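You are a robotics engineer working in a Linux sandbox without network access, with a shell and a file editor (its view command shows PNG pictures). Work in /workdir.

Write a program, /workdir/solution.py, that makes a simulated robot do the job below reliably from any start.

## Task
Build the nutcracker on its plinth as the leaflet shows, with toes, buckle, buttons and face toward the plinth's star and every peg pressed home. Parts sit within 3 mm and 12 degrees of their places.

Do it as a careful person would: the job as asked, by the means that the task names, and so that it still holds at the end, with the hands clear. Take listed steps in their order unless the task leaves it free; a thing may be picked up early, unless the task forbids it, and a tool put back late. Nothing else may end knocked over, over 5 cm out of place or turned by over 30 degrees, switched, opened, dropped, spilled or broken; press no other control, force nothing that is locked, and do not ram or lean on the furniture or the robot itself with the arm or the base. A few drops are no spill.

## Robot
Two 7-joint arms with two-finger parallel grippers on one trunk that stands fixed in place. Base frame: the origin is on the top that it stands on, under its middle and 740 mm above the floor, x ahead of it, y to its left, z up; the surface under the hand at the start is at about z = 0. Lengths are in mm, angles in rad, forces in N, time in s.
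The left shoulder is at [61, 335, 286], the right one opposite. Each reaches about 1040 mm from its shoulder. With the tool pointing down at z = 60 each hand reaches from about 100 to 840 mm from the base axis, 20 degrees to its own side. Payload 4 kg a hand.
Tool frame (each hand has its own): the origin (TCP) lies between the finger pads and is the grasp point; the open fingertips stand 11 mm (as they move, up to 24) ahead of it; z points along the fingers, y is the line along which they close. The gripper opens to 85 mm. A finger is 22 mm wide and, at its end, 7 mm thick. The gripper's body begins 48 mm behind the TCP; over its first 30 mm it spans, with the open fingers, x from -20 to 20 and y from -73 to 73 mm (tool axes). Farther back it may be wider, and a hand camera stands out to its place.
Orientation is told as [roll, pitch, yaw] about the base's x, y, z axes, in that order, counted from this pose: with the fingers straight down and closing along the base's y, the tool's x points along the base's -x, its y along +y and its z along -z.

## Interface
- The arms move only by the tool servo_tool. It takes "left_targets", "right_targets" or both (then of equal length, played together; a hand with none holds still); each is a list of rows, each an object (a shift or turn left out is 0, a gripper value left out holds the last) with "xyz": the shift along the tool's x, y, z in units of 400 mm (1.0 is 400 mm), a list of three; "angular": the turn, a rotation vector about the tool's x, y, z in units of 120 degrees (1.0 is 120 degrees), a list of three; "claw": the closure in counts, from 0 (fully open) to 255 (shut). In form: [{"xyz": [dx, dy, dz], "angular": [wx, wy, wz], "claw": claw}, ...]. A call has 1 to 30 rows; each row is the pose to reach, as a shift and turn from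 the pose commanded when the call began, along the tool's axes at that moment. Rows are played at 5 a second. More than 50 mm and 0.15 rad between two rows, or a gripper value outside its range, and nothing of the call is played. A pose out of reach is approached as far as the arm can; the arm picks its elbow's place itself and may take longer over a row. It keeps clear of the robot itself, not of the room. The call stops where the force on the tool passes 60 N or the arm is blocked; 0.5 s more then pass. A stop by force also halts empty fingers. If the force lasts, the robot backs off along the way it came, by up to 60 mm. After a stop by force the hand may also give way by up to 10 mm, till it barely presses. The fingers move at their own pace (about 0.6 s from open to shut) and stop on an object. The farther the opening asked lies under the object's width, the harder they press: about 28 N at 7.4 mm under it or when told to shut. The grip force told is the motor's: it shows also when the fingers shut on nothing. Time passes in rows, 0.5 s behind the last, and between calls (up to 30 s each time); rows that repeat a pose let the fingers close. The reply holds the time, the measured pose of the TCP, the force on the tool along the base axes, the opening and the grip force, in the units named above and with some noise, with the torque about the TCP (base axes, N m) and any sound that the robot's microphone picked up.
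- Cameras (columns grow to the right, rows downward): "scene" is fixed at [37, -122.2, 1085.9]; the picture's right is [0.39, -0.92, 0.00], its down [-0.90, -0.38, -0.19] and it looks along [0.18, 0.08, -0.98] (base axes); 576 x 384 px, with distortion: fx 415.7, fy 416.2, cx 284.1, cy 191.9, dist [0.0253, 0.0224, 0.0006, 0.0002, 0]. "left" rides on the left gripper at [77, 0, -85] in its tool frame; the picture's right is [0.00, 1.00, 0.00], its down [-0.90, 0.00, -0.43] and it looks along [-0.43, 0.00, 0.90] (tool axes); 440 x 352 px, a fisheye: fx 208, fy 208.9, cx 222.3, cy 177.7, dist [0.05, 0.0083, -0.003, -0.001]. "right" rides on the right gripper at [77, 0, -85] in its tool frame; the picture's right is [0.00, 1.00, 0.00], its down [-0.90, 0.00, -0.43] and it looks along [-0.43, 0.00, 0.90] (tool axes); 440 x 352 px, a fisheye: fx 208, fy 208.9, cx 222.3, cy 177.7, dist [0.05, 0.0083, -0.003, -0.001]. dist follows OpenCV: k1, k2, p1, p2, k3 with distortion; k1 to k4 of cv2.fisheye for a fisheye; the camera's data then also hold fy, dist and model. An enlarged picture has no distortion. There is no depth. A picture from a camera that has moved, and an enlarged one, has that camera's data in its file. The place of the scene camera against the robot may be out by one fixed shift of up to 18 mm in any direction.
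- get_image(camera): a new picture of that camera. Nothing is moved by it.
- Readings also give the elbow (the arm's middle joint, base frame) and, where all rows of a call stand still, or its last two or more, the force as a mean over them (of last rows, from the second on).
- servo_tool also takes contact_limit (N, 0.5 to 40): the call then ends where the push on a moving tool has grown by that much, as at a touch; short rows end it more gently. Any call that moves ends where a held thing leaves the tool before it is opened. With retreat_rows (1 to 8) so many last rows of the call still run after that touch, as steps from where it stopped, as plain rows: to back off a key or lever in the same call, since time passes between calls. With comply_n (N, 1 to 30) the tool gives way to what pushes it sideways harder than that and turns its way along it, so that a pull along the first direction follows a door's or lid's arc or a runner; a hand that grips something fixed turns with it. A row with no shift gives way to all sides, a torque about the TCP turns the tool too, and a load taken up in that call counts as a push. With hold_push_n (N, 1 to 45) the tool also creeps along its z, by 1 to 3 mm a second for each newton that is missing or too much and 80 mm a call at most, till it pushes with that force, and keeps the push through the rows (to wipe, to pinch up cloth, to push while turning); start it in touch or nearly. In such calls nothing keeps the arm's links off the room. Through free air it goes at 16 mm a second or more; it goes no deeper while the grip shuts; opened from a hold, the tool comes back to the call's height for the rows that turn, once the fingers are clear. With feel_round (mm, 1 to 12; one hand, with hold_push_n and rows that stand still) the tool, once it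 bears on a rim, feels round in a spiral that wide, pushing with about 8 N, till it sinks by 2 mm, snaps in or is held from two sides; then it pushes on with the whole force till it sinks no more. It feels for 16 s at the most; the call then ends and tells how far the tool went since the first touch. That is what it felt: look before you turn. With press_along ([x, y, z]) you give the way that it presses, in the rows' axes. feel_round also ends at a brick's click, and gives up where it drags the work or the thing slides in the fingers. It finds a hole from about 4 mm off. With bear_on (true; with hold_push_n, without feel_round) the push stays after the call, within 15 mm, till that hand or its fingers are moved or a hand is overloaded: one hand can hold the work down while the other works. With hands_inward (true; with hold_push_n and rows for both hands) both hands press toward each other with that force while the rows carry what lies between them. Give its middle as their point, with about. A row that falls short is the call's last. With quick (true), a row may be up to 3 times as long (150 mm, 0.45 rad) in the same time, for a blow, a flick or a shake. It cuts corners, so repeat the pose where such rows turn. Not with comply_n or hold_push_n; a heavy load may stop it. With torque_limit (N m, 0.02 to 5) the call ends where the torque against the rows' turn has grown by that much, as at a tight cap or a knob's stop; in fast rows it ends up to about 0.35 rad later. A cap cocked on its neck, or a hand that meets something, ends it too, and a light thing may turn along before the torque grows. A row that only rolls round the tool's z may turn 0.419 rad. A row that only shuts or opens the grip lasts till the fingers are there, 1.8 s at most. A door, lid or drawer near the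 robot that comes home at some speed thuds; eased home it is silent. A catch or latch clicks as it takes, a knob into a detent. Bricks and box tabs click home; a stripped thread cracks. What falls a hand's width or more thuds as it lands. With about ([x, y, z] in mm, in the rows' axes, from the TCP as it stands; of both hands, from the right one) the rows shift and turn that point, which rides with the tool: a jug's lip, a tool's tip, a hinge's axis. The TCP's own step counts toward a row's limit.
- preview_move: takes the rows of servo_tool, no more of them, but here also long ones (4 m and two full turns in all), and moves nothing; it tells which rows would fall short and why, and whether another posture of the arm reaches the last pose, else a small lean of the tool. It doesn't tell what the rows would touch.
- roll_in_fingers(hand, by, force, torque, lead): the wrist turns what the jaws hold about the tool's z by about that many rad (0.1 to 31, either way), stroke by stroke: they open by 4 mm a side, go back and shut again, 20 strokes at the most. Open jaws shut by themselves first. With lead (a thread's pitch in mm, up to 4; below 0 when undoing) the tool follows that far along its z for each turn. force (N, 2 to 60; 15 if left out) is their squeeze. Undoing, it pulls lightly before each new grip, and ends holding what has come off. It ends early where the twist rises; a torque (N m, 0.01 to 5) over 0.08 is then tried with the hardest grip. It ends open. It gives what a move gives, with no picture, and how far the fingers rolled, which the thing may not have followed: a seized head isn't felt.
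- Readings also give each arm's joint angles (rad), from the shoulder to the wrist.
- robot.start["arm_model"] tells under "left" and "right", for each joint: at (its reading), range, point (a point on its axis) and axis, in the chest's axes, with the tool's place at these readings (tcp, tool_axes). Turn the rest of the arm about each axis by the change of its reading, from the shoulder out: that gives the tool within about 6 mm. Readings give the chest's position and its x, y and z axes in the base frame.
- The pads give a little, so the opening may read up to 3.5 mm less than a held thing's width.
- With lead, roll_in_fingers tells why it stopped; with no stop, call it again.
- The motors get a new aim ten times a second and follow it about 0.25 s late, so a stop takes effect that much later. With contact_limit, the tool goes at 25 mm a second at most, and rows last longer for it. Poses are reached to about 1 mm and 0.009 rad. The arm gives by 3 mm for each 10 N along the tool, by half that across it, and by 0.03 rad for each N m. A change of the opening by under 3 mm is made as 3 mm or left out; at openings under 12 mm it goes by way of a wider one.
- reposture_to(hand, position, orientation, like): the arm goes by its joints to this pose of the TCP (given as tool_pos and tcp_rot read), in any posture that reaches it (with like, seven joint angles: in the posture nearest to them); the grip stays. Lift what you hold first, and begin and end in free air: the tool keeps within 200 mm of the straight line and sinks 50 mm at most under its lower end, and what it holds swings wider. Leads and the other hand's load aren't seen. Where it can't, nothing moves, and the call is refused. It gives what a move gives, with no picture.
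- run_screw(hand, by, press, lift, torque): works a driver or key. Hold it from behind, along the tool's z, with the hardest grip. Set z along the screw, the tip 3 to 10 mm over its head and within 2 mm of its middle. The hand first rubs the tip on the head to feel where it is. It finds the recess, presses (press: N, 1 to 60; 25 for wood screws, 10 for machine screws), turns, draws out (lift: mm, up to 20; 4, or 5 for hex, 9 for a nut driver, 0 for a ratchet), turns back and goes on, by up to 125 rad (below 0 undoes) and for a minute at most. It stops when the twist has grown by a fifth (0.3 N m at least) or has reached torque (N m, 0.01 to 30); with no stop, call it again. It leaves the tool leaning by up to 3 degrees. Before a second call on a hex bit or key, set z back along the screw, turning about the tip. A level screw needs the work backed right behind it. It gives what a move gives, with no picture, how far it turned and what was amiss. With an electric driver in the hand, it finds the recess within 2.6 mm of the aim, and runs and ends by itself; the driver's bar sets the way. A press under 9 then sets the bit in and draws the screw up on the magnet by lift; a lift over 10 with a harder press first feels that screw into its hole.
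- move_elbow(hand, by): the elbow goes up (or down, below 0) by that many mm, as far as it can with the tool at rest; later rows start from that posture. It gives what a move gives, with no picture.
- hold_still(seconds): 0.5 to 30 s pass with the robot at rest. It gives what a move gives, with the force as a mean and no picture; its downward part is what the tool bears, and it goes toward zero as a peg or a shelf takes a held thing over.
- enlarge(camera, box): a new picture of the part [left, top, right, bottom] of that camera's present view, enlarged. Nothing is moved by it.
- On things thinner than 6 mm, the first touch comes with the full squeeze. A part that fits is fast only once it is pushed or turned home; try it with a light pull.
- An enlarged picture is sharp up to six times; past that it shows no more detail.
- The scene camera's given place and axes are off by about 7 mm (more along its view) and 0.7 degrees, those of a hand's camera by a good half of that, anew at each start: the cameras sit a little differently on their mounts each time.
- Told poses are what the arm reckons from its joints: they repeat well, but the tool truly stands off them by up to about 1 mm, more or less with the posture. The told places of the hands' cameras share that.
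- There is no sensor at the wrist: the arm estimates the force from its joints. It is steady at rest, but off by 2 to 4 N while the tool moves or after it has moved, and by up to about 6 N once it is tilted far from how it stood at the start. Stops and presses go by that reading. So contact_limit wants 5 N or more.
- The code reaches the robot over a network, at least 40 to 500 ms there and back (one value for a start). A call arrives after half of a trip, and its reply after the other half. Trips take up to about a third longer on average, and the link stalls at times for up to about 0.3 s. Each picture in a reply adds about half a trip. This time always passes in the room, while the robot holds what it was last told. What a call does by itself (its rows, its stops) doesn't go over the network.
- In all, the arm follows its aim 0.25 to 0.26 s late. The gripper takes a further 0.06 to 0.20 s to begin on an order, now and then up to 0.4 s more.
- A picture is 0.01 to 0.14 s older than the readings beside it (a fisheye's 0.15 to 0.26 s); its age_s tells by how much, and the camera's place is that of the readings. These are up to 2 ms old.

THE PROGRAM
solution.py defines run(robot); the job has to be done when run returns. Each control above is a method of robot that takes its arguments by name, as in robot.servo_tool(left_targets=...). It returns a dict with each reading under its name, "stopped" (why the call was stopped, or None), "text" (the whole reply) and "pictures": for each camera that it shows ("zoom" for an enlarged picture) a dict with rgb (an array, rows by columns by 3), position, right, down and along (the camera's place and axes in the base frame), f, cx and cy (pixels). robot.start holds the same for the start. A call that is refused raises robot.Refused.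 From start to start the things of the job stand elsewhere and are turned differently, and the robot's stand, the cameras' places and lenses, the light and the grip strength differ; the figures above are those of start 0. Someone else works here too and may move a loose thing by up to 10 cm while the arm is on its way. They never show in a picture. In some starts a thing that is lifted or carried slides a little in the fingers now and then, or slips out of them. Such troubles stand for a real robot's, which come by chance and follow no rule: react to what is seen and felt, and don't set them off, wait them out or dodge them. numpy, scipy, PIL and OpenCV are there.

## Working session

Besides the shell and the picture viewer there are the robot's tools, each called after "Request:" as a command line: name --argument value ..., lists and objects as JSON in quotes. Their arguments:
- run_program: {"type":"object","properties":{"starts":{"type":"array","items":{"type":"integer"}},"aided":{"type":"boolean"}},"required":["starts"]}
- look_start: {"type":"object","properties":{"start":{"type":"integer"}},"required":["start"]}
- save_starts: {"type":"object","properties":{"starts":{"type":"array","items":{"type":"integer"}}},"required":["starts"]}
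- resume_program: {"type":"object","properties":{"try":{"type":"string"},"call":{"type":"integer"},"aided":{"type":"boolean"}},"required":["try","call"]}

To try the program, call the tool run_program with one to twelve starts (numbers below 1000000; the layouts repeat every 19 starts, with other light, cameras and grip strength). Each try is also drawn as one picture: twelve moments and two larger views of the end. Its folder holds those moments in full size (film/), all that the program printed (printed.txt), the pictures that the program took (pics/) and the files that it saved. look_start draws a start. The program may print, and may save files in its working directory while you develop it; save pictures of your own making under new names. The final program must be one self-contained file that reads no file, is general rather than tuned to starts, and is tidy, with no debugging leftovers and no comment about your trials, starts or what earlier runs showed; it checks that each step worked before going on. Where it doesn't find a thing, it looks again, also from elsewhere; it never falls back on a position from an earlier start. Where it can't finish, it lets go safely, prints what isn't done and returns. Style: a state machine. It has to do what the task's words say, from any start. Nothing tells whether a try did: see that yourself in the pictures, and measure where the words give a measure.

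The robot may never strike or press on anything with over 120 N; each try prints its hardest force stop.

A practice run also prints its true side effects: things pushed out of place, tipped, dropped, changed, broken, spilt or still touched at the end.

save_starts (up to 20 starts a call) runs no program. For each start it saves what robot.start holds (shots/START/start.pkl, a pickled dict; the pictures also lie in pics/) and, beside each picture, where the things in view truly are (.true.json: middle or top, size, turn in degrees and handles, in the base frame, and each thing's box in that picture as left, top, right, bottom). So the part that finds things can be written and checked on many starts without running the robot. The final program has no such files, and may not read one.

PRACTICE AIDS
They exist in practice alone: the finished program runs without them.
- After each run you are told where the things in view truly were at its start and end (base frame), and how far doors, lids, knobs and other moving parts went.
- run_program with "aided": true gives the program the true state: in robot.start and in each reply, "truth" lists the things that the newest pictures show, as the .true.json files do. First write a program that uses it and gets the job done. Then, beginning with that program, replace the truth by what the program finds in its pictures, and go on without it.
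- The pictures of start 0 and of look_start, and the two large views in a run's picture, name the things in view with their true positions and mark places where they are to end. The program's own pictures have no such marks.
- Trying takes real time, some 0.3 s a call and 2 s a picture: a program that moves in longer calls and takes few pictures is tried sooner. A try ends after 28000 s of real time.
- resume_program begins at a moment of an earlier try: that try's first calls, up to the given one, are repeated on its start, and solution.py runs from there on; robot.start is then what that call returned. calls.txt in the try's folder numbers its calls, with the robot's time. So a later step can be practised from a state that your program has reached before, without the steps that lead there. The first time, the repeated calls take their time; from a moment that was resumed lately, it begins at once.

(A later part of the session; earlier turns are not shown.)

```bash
        if after: after(r,*a,**k)
        return r
    g.__name__=name; setattr(cls,name,g)
_call=Link.call
def call(self,control,**k):
    _S['calls']+=1
    try: r=_call(self,control,**k)
    except Setback as e: log('   REFUSED',e); raise
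    h=k.get('hand') or k.get('camera') or ('left' if 'left_targets' in k else 'right')
    for t in r.get('truth') or []: _S[t['name']]=t
    if control=='servo_tool':
        rows=k[h+'_targets']
        if r['stopped'] or r.get('heard') or 'claw' in rows[0] or k.get('contact_limit',9)!=9:
            j=_S['job']; a=[a for a in j.arms if a.hand==h][0]; off=''
            if a.load and j.spot is not None and 'claw' not in rows[0]: off=j.offset(a.pose@a.grip)[0]
            log(f"    #{_S['calls']} {h[0]} lim={k.get('contact_limit')} claw={rows[0].get('claw')} w={r[h+'_grip_width']} F={np.array(r[h+'_force'])} off={off} {str(r['stopped'] or '')[:70]} {r.get('heard') or ''}")
    elif r.get('stopped') or r.get('heard'): log(f"    #{_S['calls']} {control} {r.get('stopped')} {r.get('heard')}")
    return r
Link.call=call
for _n in 'survey choose locate pick inspect carry lay_down align insert verify press recover finish'.split():
    def _b(job,*a,_n=_n): _S['job']=job; log(f"{_n.upper()} {job.part.name if job.part else ''} #{_S['calls']} t={job.link.readings['t']:.0f} real={time.time()-_S['t0']:.0f}",*a)
    _wrap(Job,_n,before=_b)
def _d(b): return f"{b.centre} tilt {degrees_between(b.pose[:3,2],UP):.0f}"
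_wrap(Room,'find_parts',lambda r,room,views,parts:[log('  ',room.extent.ravel(),'figure',room.figure.pose[:3,3],[b.centre for b in room.boards]),log('  ','; '.join(f"{p.name} {_d(p.body) if p.body else None}" for p in parts)),[_save('survey',views[k:k+4],room.scene()[4:],room.scene()[:4]) for k in range(0,len(views),4)]])
_wrap(Job,'calibrate',lambda r,job,arm:log('   mount',(inverse(CAMERA_MOUNT)@arm.mount)[:3,3],job.room.figure.pose[:3,3]))
def _dump(tag,room,part,views,**k):
    if DUMP:
        B=lambda b:(b.shape.bulks,[(s.corners,s.paint) for s in b.shape.solids],b.pose) if b.shape not in _NAMED else (_NAMED[b.shape],b.pose)
        pickle.dump(dict(tag=tag,part=part.name,views=[dict(rgb=v.rgb,f=v.f,cx=v.middle[0],cy=v.middle[1],pose=v.pose,hiders=[B(b) for b in v.hiders]) for v in views],cast=room.usual_cast,
          scene=[B(b) for b in room.scene([room.figure,part.body])],figure=B(room.figure),**k),open(f"d{_S['n']+1:03d}.pkl",'wb'))
_NAMED={v:k for k,v in globals().items() if isinstance(v,Shape)}
_judge=judge
def judge(*a,**k):
    t=_judge(*a,**k); _S.setdefault('trials',[]).append(t); return t
def _tr():
    T=_S.pop('trials',[]); b=max(T,key=lambda t:t.score) if T else None
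    return f"first {T[0].share:.2f}/{T[0].quality:.1f}"+(f" best[{[t is b for t in T].index(True)}] {b.share:.2f}/{b.quality:.1f}" if len(T)>1 else '') if T else ''
_wrap(Room,'pin_down',lambda r,room,part,views,*a:log('   pin',_save('pin_'+part.name,views,[part.body],room.scene([part.body])),r and round(r,0),_d(part.body),_tr()),before=lambda room,part,views,*a:[_S.pop('trials',0),_dump('pin',room,part,views,pose=part.body.pose)])
_follow=Room.follow
def follow(room,part,pose,views,scene):
    _S.pop('trials',0)
    if not _S.get('ing'): _dump('follow',room,part,views,pose=pose)
    r=_follow(room,part,pose,views,scene); c=pose_of(part.shape.centre)
    _S['fol']=f"{_tr()} moved {np.array(gap_between(r@c,pose@c)) if r is not None else None}"
    if not _S.get('ing'): log('   follow',_save('follow_'+part.name,views,[Body(part.shape,pose if r is None else r)],scene),_S['fol'])
    return r
Room.follow=follow
_gauge=Room.gauge
def gauge(room,part,pose,views):
    _S['ing']=True; r=None; f0=room.figure.pose; _dump('gauge',room,part,views,pose=pose); _S['fol']=''
    try: r=_gauge(room,part,pose,views); return r
    finally:
        _S['ing']=False; o=_S['job'].offset(r) if r is not None else None
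        log('   gauge',_save('gauge_'+part.name,views,[Body(part.shape,pose if r is None else r),room.figure],room.scene([room.figure,part.body])),o and f'off {o[0]} {o[1]:.1f}',f'fig {(room.figure.pose-f0)[:3,3]}',_S['fol'])
Room.gauge=gauge
def _pl(p,*a):
    g=p.grasp; log(f"   plan {p.arm.hand[0]} c={p.cost:.1f} g={g['cost']:.1f} w={g['width']:.0f}+{p.spare} as={g['aside']:.0f} at={g['tool'][:3,3]} lean {degrees_between(p.pick.inner[:3,2],-UP) if p.pick else -1:.0f}/{degrees_between(p.place.inner[:3,2],-UP):.0f} {p.goal.seat or p.goal.pose[:3,3]}")
_wrap(Planner,'plan',_pl)
def run(robot):
    job=Job(robot)
    try: job.run()
    except Exception: log(traceback.format_exc()); print(traceback.format_exc()[-900:])
    log('END t',job.link.readings['t'],'real',round(time.time()-_S['t0']),'calls',_S['calls'])
DUMP=True
E
cat > build.sh <<'E'
#!/bin/sh
cd /workdir/dev; cat $(ls p[0-9]*.py | LC_ALL=C sort) > ../solution.py; [ "$1" = final ] || cat hooks.py >> ../solution.py; python3 -m pyflakes ../solution.py 2>/dev/null; python3 -c "compile(open('../solution.py').read(),'s','exec')"; wc -l ../solution.py
E
chmod +x build.sh; ./build.sh; ls p[0-9]*.py | LC_ALL=C sort; (python3 t_plan.py 2 4 > /tmp/a.txt 2>&1 &  python3 t_plan.py 6 8 9 > /tmp/b.txt 2>&1; wait); cat /tmp/a.txt /tmp/b.txt | egrep "leg|plume|head|bent|Err|File"
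```

```text
2163 ../solution.py
p0_head.py
p1_solid.py
p1b_parts.py
p1c_tones.py
p2_view.py
p2b_fit.py
p2c_search.py
p3_robot.py
p4_arm.py
p5_room.py
p6_plan.py
p7_job.py
first leg    [ 37. 468.  12.] t88 l c=18.8 g=3.2 w=20+13 at=[21. -8. 36.] lean 32/33 3.0/2.4 [ 451. -220.   10.] 15.3s
second leg   [209. 385.  46.] t0 l c=4.2 g=1.9 w=22+13 at=[-3.  1. 72.] lean 30/30 1.3/0.4 seat 5.9s
bent arm     [ 326. -150.   55.] t2 r c=4.3 g=2.8 w=18+13 at=[-24.   0.  13.] lean 2/0 0.5/0.6 seat 5.4s
head         [351. 553.  17.] t89 l c=7.9 g=1.8 w=35+13 at=[-14.  14.  21.] lean 1/26 0.7/0.3 [283. 267.  35.] 17.6s
plume        [ 145. -279.    9.] t90 l c=19.2 g=4.4 w=15+13 at=[-20. -12.   6.] lean 30/30 2.3/0.5 [318. 289.  23.] 2.3s
first leg    [172. 188.   9.] t89 r c=10.3 g=1.9 w=22+13 at=[21.  3. 57.] lean 1/1 1.9/0.8 [184.  50.  11.] 6.2s
second leg   [212. 321.  10.] t90 l c=11.5 g=2.6 w=22+13 at=[21.  3. 46.] lean 30/30 1.5/0.4 [203.  -4.  11.] 4.0s
bent arm     [ 422. -141.   54.] t2 r c=3.6 g=2.8 w=18+13 at=[-21.   0.  15.] lean 13/15 0.4/0.3 seat 1.1s
head         [346. 538.  17.] t89 l c=7.6 g=1.7 w=35+13 at=[ 14. -11.  27.] lean 1/13 0.7/0.3 [343. 267.  33.] 7.2s
plume        [ 316. -290.   24.] t1 r c=5.4 g=2.5 w=15+13 at=[ 0.  0. 32.] lean 1/0 2.5/0.4 seat 3.5s
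first leg    [216. 339.  10.] t89 r c=11.3 g=4.0 w=21+13 at=[22.  3. 31.] lean 44/45 3.8/0.9 seat 12.5s
second leg   [265. 234.  46.] t0 r c=2.9 g=0.6 w=22+13 at=[ 4.  0. 51.] lean 15/15 1.9/0.4 seat 6.6s
bent arm     [ 397. -289.   54.] t2 r c=3.7 g=2.8 w=18+13 at=[-23.   0.   8.] lean 13/15 0.4/0.2 seat 5.0s
head         [532. 324.  27.] t180 l c=10.6 g=1.7 w=36+13 at=[ 0. 17.  9.] lean 45/47 1.9/0.4 [333. 198.  35.] 17.4s
plume        [ 188. -422.    7.] t90 r c=16.2 g=3.8 w=15+13 at=[-22.   1.  18.] lean 45/45 1.5/0.6 [ 284. -281.   23.] 7.6s
first leg    [198. 332.   9.] t89 r c=11.3 g=5.0 w=22+9 at=[22.  8. 65.] lean 44/45 2.9/0.3 seat 3.4s
second leg   [260. 285.  45.] t0 r c=3.1 g=0.6 w=22+13 at=[-3. -1. 50.] lean 0/0 2.2/0.3 seat 2.1s
bent arm     [ 372. -241.   55.] t2 r c=3.5 g=2.8 w=18+13 at=[-24.   0.  13.] lean 2/0 0.4/0.1 seat 0.8s
head         [375. 330.  29.] t1 l c=2.1 g=1.0 w=35+13 at=[-2.  4. 39.] lean 14/15 0.4/0.7 seat 3.3s
plume        [ 198. -343.    8.] t90 l c=12.1 g=5.1 w=15+9 at=[ 21. -14.  18.] lean 20/90 2.7/0.8 seat 2.0s
first leg    [217. 220.  10.] t89 l c=5.8 g=2.7 w=22+13 at=[19.  3. 66.] lean 44/45 1.6/0.5 seat 0.5s
second leg no grasp suits
bent arm     [ 439. -164.   55.] t2 r c=3.8 g=2.8 w=18+13 at=[-21.   0.  13.] lean 13/15 0.4/0.3 seat 0.5s
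head         [479. 534.  18.] t90 l c=3.4 g=1.2 w=35+13 at=[ -9. -13.  33.] lean 30/60 0.8/0.3 seat 0.7s
plume        [ 233. -306.    9.] t89 r c=7.8 g=4.0 w=15+13 at=[-21.  -0.  26.] lean 29/60 1.1/0.2 seat 1.0s
```

```bash
cd /workdir; ls; ls dev runs; wc -l dev/p[0-9]*.py dev/hooks.py; cat dev/build.sh
```

```text
dev
lib0.py
mont.py
pics
runs
shots
solution.py
start0
tab.py
v
dev:
build.sh
dv.py
exp3.py
fits.pkl
gmm.py
hooks.py
lab0.pkl
lab0.py
old
p0_head.py
p1_solid.py
p1b_parts.py
p1c_tones.py
p2_view.py
p2b_fit.py
p2c_search.py
p3_robot.py
p4_arm.py
p5_room.py
p6_plan.py
p7_job.py
show.py
t.py
t_close.py
t_plan.py
t_room.py
t_tones.py
tones.pkl
truth_help.py

runs:
002_start1
003_start1
004_start1
005_start15
005_start16
006_start15
006_start16
007_start15
008_start15
009_start1
010_start2
011_start4
011_start6
011_start8
011_start9
    80 dev/p0_head.py
   135 dev/p1_solid.py
   120 dev/p1b_parts.py
    30 dev/p1c_tones.py
   156 dev/p2_view.py
    77 dev/p2b_fit.py
   110 dev/p2c_search.py
   179 dev/p3_robot.py
   242 dev/p4_arm.py
   276 dev/p5_room.py
   268 dev/p6_plan.py
   405 dev/p7_job.py
    85 dev/hooks.py
  2163 total
#!/bin/sh
cd /workdir/dev; cat $(ls p[0-9]*.py | LC_ALL=C sort) > ../solution.py; [ "$1" = final ] || cat hooks.py >> ../solution.py; python3 -m pyflakes ../solution.py 2>/dev/null; python3 -c "compile(open('../solution.py').read(),'s','exec')"; wc -l ../solution.py
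```

```bash
cd /workdir/dev; cat p0_head.py p1_solid.py p1b_parts.py
```

```text
"""Builds the wooden nutcracker on its plinth with two arms and their hand cameras."""
import collections
import contextlib
import copy
import functools
import itertools

import cv2
import numpy as np
from scipy.sparse.csgraph import dijkstra
from scipy.spatial import ConvexHull
from scipy.spatial.transform import Rotation

HANDS = ("left", "right")
UP = np.array([0.0, 0.0, 1.0])


# ---------------------------------------------------------------- rigid transforms

def unit(v):
    v = np.asarray(v, float)
    return v / (np.linalg.norm(v, axis=-1, keepdims=True) + 1e-12)


def turn(rotvec):
    return Rotation.from_rotvec(np.reshape(rotvec, (-1, 3))).as_matrix().reshape(np.shape(rotvec) + (3,))


def turn_about(axis, degrees):
    return turn(np.multiply.outer(np.radians(degrees), np.eye(3)["xyz".index(axis)]))


def rotvec_of(rot):
    return Rotation.from_matrix(rot.reshape(-1, 3, 3)).as_rotvec().reshape(rot.shape[:-1])


def pose_of(place=(0, 0, 0), rot=np.eye(3)):
    """A 4 x 4 pose, or a stack of them."""
    place, rot = np.asarray(place, float), np.asarray(rot, float)
    pose = np.zeros(np.broadcast_shapes(place.shape[:-1], rot.shape[:-2]) + (4, 4))
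    pose[..., :3, :3], pose[..., :3, 3], pose[..., 3, 3] = rot, place, 1
    return pose


def inverse(pose):
    rot = np.swapaxes(pose[..., :3, :3], -1, -2)
    return pose_of(-(rot @ pose[..., :3, 3:])[..., 0], rot)


def carry(pose, points):
    return np.asarray(points, float) @ np.swapaxes(pose[..., :3, :3], -1, -2) + (
        pose[..., None, :3, 3] if np.ndim(points) > 1 else pose[..., :3, 3])


def shifted(pose, by):
    return pose_of(pose[..., :3, 3] + by, pose[..., :3, :3])


def nudged(pose, twist, pivot):
    """The pose, shifted and turned about a pivot, all in the base frame."""
    rot = turn(twist[..., 3:])
    place = (rot @ (pose[..., :3, 3] - pivot)[..., None])[..., 0] + pivot + twist[..., :3]
    return pose_of(place, rot @ pose[..., :3, :3])


def degrees_between(a, b):
    return np.degrees(np.arccos(np.clip(np.sum(unit(a) * unit(b), -1), -1, 1)))


def gap_between(a, b):
    """Distance (mm) and angle (degrees) between two poses."""
    return (np.linalg.norm(a[:3, 3] - b[:3, 3]),
            np.degrees(np.linalg.norm(rotvec_of(a[:3, :3].T @ b[:3, :3]))))



def spun_like(pose, other):
    """The pose, spun about its own z axis to be as like the other as it can."""
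    rot = pose[:3, :3].T @ other[:3, :3]
    return pose @ pose_of(rot=turn_about("z", np.degrees(np.arctan2(rot[1, 0] - rot[0, 1], rot[0, 0] + rot[1, 1]))))

# ---------------------------------------------------------------- shapes

PAINTS = ("table", "wood", "green", "red", "blue", "gold", "white", "black", "skin", "hole", "hand", "paper")
PAINT = {name: index for index, name in enumerate(PAINTS)}
NOTHING = len(PAINTS)


class Solid:
    """The convex hull of some points, in one paint."""

    def __init__(self, points, paint):
        points = np.unique(np.round(np.asarray(points, float), 6), axis=0)
        hull = ConvexHull(points)
        self.paint, self.volume = PAINT[paint], hull.volume
        self.corners = points[hull.vertices]
        self.triangles, self.triangle_normals = points[hull.simplices], hull.equations[:, :3]
        _, first = np.unique(np.round(hull.equations, 4) + 0.0, axis=0, return_index=True)
        self.planes = hull.equations[first]
        self.centre = (points.min(0) + points.max(0)) / 2
        self.radius = np.linalg.norm(points - self.centre, axis=1).max() + 1e-3
        face, corner = np.nonzero(hull.neighbors > np.arange(len(hull.simplices))[:, None])
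        normals = hull.equations[np.stack([face, hull.neighbors[face, corner]], 1), :3]
        ends = points[hull.simplices[face[:, None], (corner[:, None] + [1, 2]) % 3]]
        bent = np.sum(normals[:, 0] * normals[:, 1], 1) < 0.9999
        self.edges, self.edge_normals = ends[bent], normals[bent]


def outline(radius, half=(0, 0), at=(0, 0), sides=32):
    """A circle, or a rectangle of that half size grown by the radius."""
    angle = (np.arange(sides) + 0.5) * 2 * np.pi / sides
    way = np.stack([np.cos(angle), np.sin(angle)], 1)
    grow = 1 / np.cos(np.pi / sides) if any(half) else 1 + (np.pi / sides) ** 2 / 3
    return way * radius * grow + np.sign(way) * half + at


def loft(paint, *rings, half=(0, 0), at=(0, 0), sides=32):
    """A convex upright body through (height, radius) rings."""
    return Solid([(x, y, z) for z, r in rings for x, y in outline(r, half, at, sides)], paint)


def block(paint, xs, ys, zs, rounding=0.0):
    low, high = np.array([xs, ys, zs], float).T
    if not rounding:
        return Solid(list(itertools.product(xs, ys, zs)), paint)
    ways = unit([w for w in itertools.product((-1, -1e-6, 1e-6, 1), repeat=3) if max(np.abs(w)) == 1])
    return Solid(np.where(ways > 0, high - rounding, low + rounding) + np.round(ways, 4) * rounding, paint)


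def stud(paint, at, radii):
    ways = unit([w for w in itertools.product((-1, 0, 1), repeat=3) if any(w)])
    return Solid(np.add(at, ways * radii * 1.04), paint)


def peg(root, tip, radius=4.0, at=(0, 0)):
    return loft("wood", (root, radius), (tip + np.sign(root - tip) * 1.2, radius), (tip, radius - 0.9),
                at=at, sides=20)


def hole(z, radius=4.1, at=(0, 0)):
    return loft("hole", (z - 0.03, radius), (z + 0.03, radius), at=at, sides=20)


def bulk(xs, ys, zs, rounding=0.0):
    """A box with rounded upright edges, as far as keeping clear of a thing goes."""
    spans = np.array([xs, ys, zs], float)
    return spans.mean(1), np.ptp(spans, axis=1) / 2, rounding


def barrel(radius, zs, at=(0, 0)):
    return bulk((at[0] - radius, at[0] + radius), (at[1] - radius, at[1] + radius), zs, radius)


class Shape:
    """A rigid thing: solids for how it looks, bulks for the room that it takes."""

    def __init__(self, solids, bulks=None):
        self.solids = solids
        self.bulks = bulks or [bulk(*np.transpose([s.corners.min(0), s.corners.max(0)])) for s in solids]
        self.corners = np.concatenate([s.corners for s in solids])
        self.centre = (self.corners.min(0) + self.corners.max(0)) / 2
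        self.radius = np.linalg.norm(self.corners - self.centre, axis=1).max()
        self.edges = np.concatenate([s.edges for s in solids])
        self.edge_normals = np.concatenate([s.edge_normals for s in solids])
        self.sharp = np.sum(self.edge_normals[:, 0] * self.edge_normals[:, 1], 1) < 0.6
        self._skins = {}

    def joined(self, other, shift):
        """This shape with another one fixed to it."""
        return Shape(self.solids + [Solid(s.corners + shift, PAINTS[s.paint]) for s in other.solids],
                     self.bulks + [(centre + shift, half, rounding) for centre, half, rounding in other.bulks])

    def cast(self, origin, rays):
        """Distance, paint and normal of what unit rays from one origin meet first."""
        depth, paint = np.full(len(rays), np.inf), np.full(len(rays), NOTHING)
        normal = np.zeros((len(rays), 3))
        for solid in self.solids:
            to = solid.centre - origin
            near = np.nonzero(to @ to - (rays @ to) ** 2 < solid.radius ** 2)[0]
            if not len(near):
                continue
            slope = rays[near] @ solid.planes[:, :3].T
            reach = -(solid.planes[:, :3] @ origin + solid.planes[:, 3]) / np.where(slope == 0, 1e-12, slope)
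            entries = np.where(slope < 0, reach, -np.inf)
            face = entries.argmax(1)
            entry = entries[np.arange(len(near)), face]
            hit = (entry > 0) & (entry < np.where(slope >= 0, reach, np.inf).min(1)) & (entry < depth[near])
            near = near[hit]
            depth[near], paint[near], normal[near] = entry[hit], solid.paint, solid.planes[face[hit], :3]
        return depth, paint, normal

    def distance(self, points):
        """About how far points lie outside (below 0: inside)."""
        return np.min([(points @ s.planes[:, :3].T + s.planes[:, 3]).max(-1) for s in self.solids], 0)

    def skin(self, count):
        """About so many points spread over the outside: places, normals, paints and the area of each."""
        if count not in self._skins:
            random = np.random.default_rng(0)
            triangles = np.concatenate([s.triangles for s in self.solids])
            normals = np.concatenate([s.triangle_normals for s in self.solids])
            paints = np.concatenate([[s.paint] * len(s.triangles) for s in self.solids])
            areas = np.linalg.norm(np.cross(*np.moveaxis(triangles[:, 1:] - triangles[:, :1], 1, 0)), axis=1) / 2
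            drawn = count * 8
            pick = np.searchsorted(np.cumsum(areas), (np.arange(drawn) + 0.5) / drawn * areas.sum())
            points = np.einsum("nk,nkd->nd", random.dirichlet((1, 1, 1), drawn), triangles[pick])
            outer = np.nonzero(self.distance(points + normals[pick] * 0.02) > 0)[0]
            chosen, apart = [], np.full(len(outer), np.inf)
            for _ in range(count):
                chosen.append(outer[apart.argmax()])
                apart = np.minimum(apart, np.sum((points[outer] - points[chosen[-1]]) ** 2, 1))
            self._skins[count] = (points[chosen], normals[pick[chosen]], paints[pick[chosen]],
                                  areas.sum() * len(outer) / drawn / count)
        return self._skins[count]


def mirrored(solids):
    return [Solid(s.corners * [-1, 1, 1], PAINTS[s.paint]) for s in solids]


def plinth_solids():
    rays = [Solid([(r * np.sin(a + da), y, 12 + r * np.cos(a + da)) for y in (-50, -50.8)
                   for r, da in ((0, 0), (3.3, -np.pi / 5), (8, 0), (3.3, np.pi / 5))], "gold")
            for a in np.arange(5) * 2 * np.pi / 5]
    holes = [hole(24, at=at) for at in PLINTH_HOLES]
    return [loft("green", (0, 7), (24, 7), half=(63, 43), sides=16)] + holes + rays


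def leg_solids():
    return [peg(0, -10), loft("black", (0, 10.4), (8, 10.4), (12.8, 9.4)), loft("black", (12.8, 9.4), (29, 10.8)),
            loft("gold", (29, 11.15), (33, 11.15)), loft("white", (33, 9.45), (62, 11)), peg(62, 72),
            block("black", (-7.9, 7.9), (-22, 0), (0, 10), 3.2)]


def waist_solids():
    return [loft("blue", (0, 21), (11, 21), half=(10, 0)), loft("blue", (11, 20), (15, 20), half=(10, 0)),
            loft("black", (15, 19), (26, 19), half=(10, 0)), block("gold", (-7, 7), (-20, -18), (15.7, 25.3)),
            block("black", (-4.5, 4.5), (-20.1, -18), (18, 23)),
            hole(0, at=(-13, 0)), hole(0, at=(13, 0)), hole(26, at=(-9, 0)), hole(26, at=(9, 0))]


def coat_solids():
    half = [peg(0, -10, at=(9, 0)), block("hole", (20.4, 25.6), (-5.1, 5.1), (47.97, 48.03))]
    half += [stud("gold", (10, -20, z), (2.5, 1.5, 2.5)) for z in (10, 22, 34)]
    braids = [block("white", (-8, 8), (-20.5, -19), (z - 0.8, z + 0.8)) for z in (10, 22, 34)]
    return [loft("red", (0, 20), (48, 20), half=(11, 0)), hole(48)] + half + mirrored(half) + braids


def head_solids():
    hair = [(r * np.cos(a), r * np.sin(a), z) for z, r in ((10, 16.7), (12, 17.9), (39, 17.9), (39.9, 16.9))
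            for a in np.radians(np.linspace(-16, 196, 21))]
    half = [stud("white", (7.2, -15, 31), (3, 2, 3.3)), stud("black", (7.2, -16.5, 31), (1.9, 1, 1.9)),
            Solid([(11, -16, 23.3), (8, -16, 19.8), (11, -13, 23.3), (8, -14, 19.8), (0, -18, 23), (0, -18, 20)],
                  "black")]
    return [peg(0, -10), loft("skin", (0, 10), (10, 10)), loft("skin", (10, 15), (11.7, 17), (40, 17)), hole(40, 4.2),
            Solid(hair, "white"), block("white", (-7, 7), (-18.5, -11), (2, 14), 1),
            block("red", (-7, 7), (-17.6, -14), (14.5, 19.6)), block("white", (-5.8, 5.8), (-17.9, -14), (15.2, 19)),
            Solid([(-2, -16, 23), (2, -16, 23), (0, -20.5, 23), (0, -16.5, 31)], "skin")] + half + mirrored(half)


def hat_solids():
    return [peg(0, -10), loft("black", (0, 19.4), (3, 19.4)), loft("black", (3, 18), (42, 20)),
            loft("gold", (4, 18.9), (9, 18.9)), loft("gold", (37, 20.2), (41, 20.2)), hole(42, 3.3)]


def plume_solids():
    return [peg(0, -9, 3), loft("red", (3, 7.65), (7, 7.65), sides=20),
            loft("white", (0, 4.7), (3, 7.4), (10, 7.5), (16, 7.2), (22.5, 5.2), (27, 1.4), sides=20)]


def drum_solids():
    return [peg(0, -10), loft("red", (0.05, 15.25), (4, 15.25)), loft("blue", (0, 14.95), (26, 14.95)),
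            loft("red", (22, 15.25), (25.95, 15.25)), loft("white", (25, 14.1), (26.2, 14.1))]


def shoulder_solids():
    tenon = [(x * (2.5 - cut), y * (5 - cut), z) for x in (-1, 1) for y in (-1, 1)
             for z, cut in ((0, 0), (-10.4, 0), (-11.5, 0.9))]
    return [block("gold", (-7, 27), (-9, 9), (0, 6), 1.9), Solid(tenon, "wood")]


def straight_arm_solids():
    limb = dict(at=(18, 0), sides=20)
    return shoulder_solids() + [
        loft("red", (0, 8.4), (-37, 7.1), **limb), loft("gold", (-37, 7.4), (-42, 7.4), **limb),
        loft("white", (-42, 5), (-45, 6.8), (-50, 6.8), (-54, 3.8), **limb)]


def bent_arm_solids():
    return mirrored(shoulder_solids() + [
        loft("red", (0, 8.4), (-42, 7), at=(18, 0), sides=20), block("red", (12.5, 23.5), (-18.4, 0), (-42, -31), 1.8),
        loft("white", (-43, 9), (-31, 9), at=(18, -27), sides=20), hole(-31, 5.1, (18, -27))])


def staff_solids():
    return [loft("gold", (-12, 2.5), (-10.5, 3.45), (150, 3.45), sides=16),
            loft("gold", (150, 4.8), (153.5, 7), (163, 7), (174, 1.5), sides=16)]


def board_shape(holes, rack=()):
    return Shape([block("wood", (-135, 135), (-110, 110), (0, 15)), *(block("wood", *spans) for spans in rack),
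                  *(hole(15, 4.5, at) for at in holes)],
                 [bulk((-135, 135), (-110, 110), (0, 15)), *(bulk(*spans) for spans in rack)])


def arm_bulks(side):
    return [bulk(np.multiply(side, (-7, 27)), (-9, 9), (0, 6)), bulk((-2.5, 2.5), (-5, 5), (-11.5, 0))]


PLINTH_HOLES = ((-13, 12), (13, 12), (44, -22), (-41, -15))
BODY_HOLES = ((-35, -60), (-95, -60), (-80, 50), (61, 50), (79, 50))
HEAD_HOLES = ((-90, -60), (-10, -60), (70, -60))
BODY_BOARD = board_shape(BODY_HOLES)
HEAD_BOARD = board_shape(HEAD_HOLES, (((-76, -14), (48, 72), (15, 73)), ((83, 107), (48, 72), (15, 45))))
LEAFLET = Shape([block("paper", (-210, 210), (0, 4), (0, 303))], [bulk((-218, 218), (-8, 165), (0, 311))])
LEAFLET_LEAN = turn_about("x", -29)
PLINTH = Shape(plinth_solids(), [bulk((-70, 70), (-50, 50), (0, 24), 7)])
LEG = Shape(leg_solids(), [barrel(11.2, (0, 62)), barrel(4, (-10, 72)), bulk((-8, 8), (-22, 0), (0, 10), 3)])
DRUM = Shape(drum_solids(), [barrel(15.2, (0, 26)), barrel(4, (-10, 0))])
WAIST = Shape(waist_solids(), [bulk((-31, 31), (-21, 21), (0, 26), 21)])
COAT = Shape(coat_solids(), [bulk((-31, 31), (-20.5, 20.5), (0, 48), 20), bulk((-13, 13), (-4, 4), (-10, 0), 4)])
STRAIGHT_ARM = Shape(straight_arm_solids(), arm_bulks(1) + [barrel(8.4, (-54, 0), (18, 0))])
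BENT_ARM = Shape(bent_arm_solids(), arm_bulks(-1) + [barrel(8.4, (-42, 0), (-18, 0)),
                                                     bulk((-27, -9), (-36, 0), (-43, -31), 9)])
HEAD = Shape(head_solids(), [barrel(18, (10, 40)), barrel(10, (0, 10)), barrel(4, (-10, 0)),
                             bulk((-7, 7), (-20, -10), (2, 31), 3)])
HAT = Shape(hat_solids(), [barrel(20.2, (0, 42)), barrel(4, (-10, 0))])
PLUME = Shape(plume_solids(), [barrel(7.6, (0, 20)), barrel(4, (-9, 27))])
STAFF = Shape(staff_solids(), [barrel(3.5, (-12, 150)), barrel(7, (150, 174))])
POLE = Shape([loft("hand", (0, 52), (105, 52), sides=12), block("hand", (-128, 82), (-30, 30), (80, 108)),
              Solid([(x - z / 5, y, 100 + z) for x, y in outline(26, at=(-10, 0), sides=8) for z in (0, 900)], "hand")],
             [barrel(54, (0, 105)), bulk((-128, 84), (-32, 32), (78, 110)), bulk((-110, 20), (-28, 28), (100, 400)),
              bulk((-300, -40), (-28, 28), (400, 1000))])
ARM_BASE = Shape([loft("hand", (0, 52), (345, 52), sides=16)],
                 [barrel(52, (0, 345)), bulk((-66, 0), (-36, 36), (0, 110), 10)])
```

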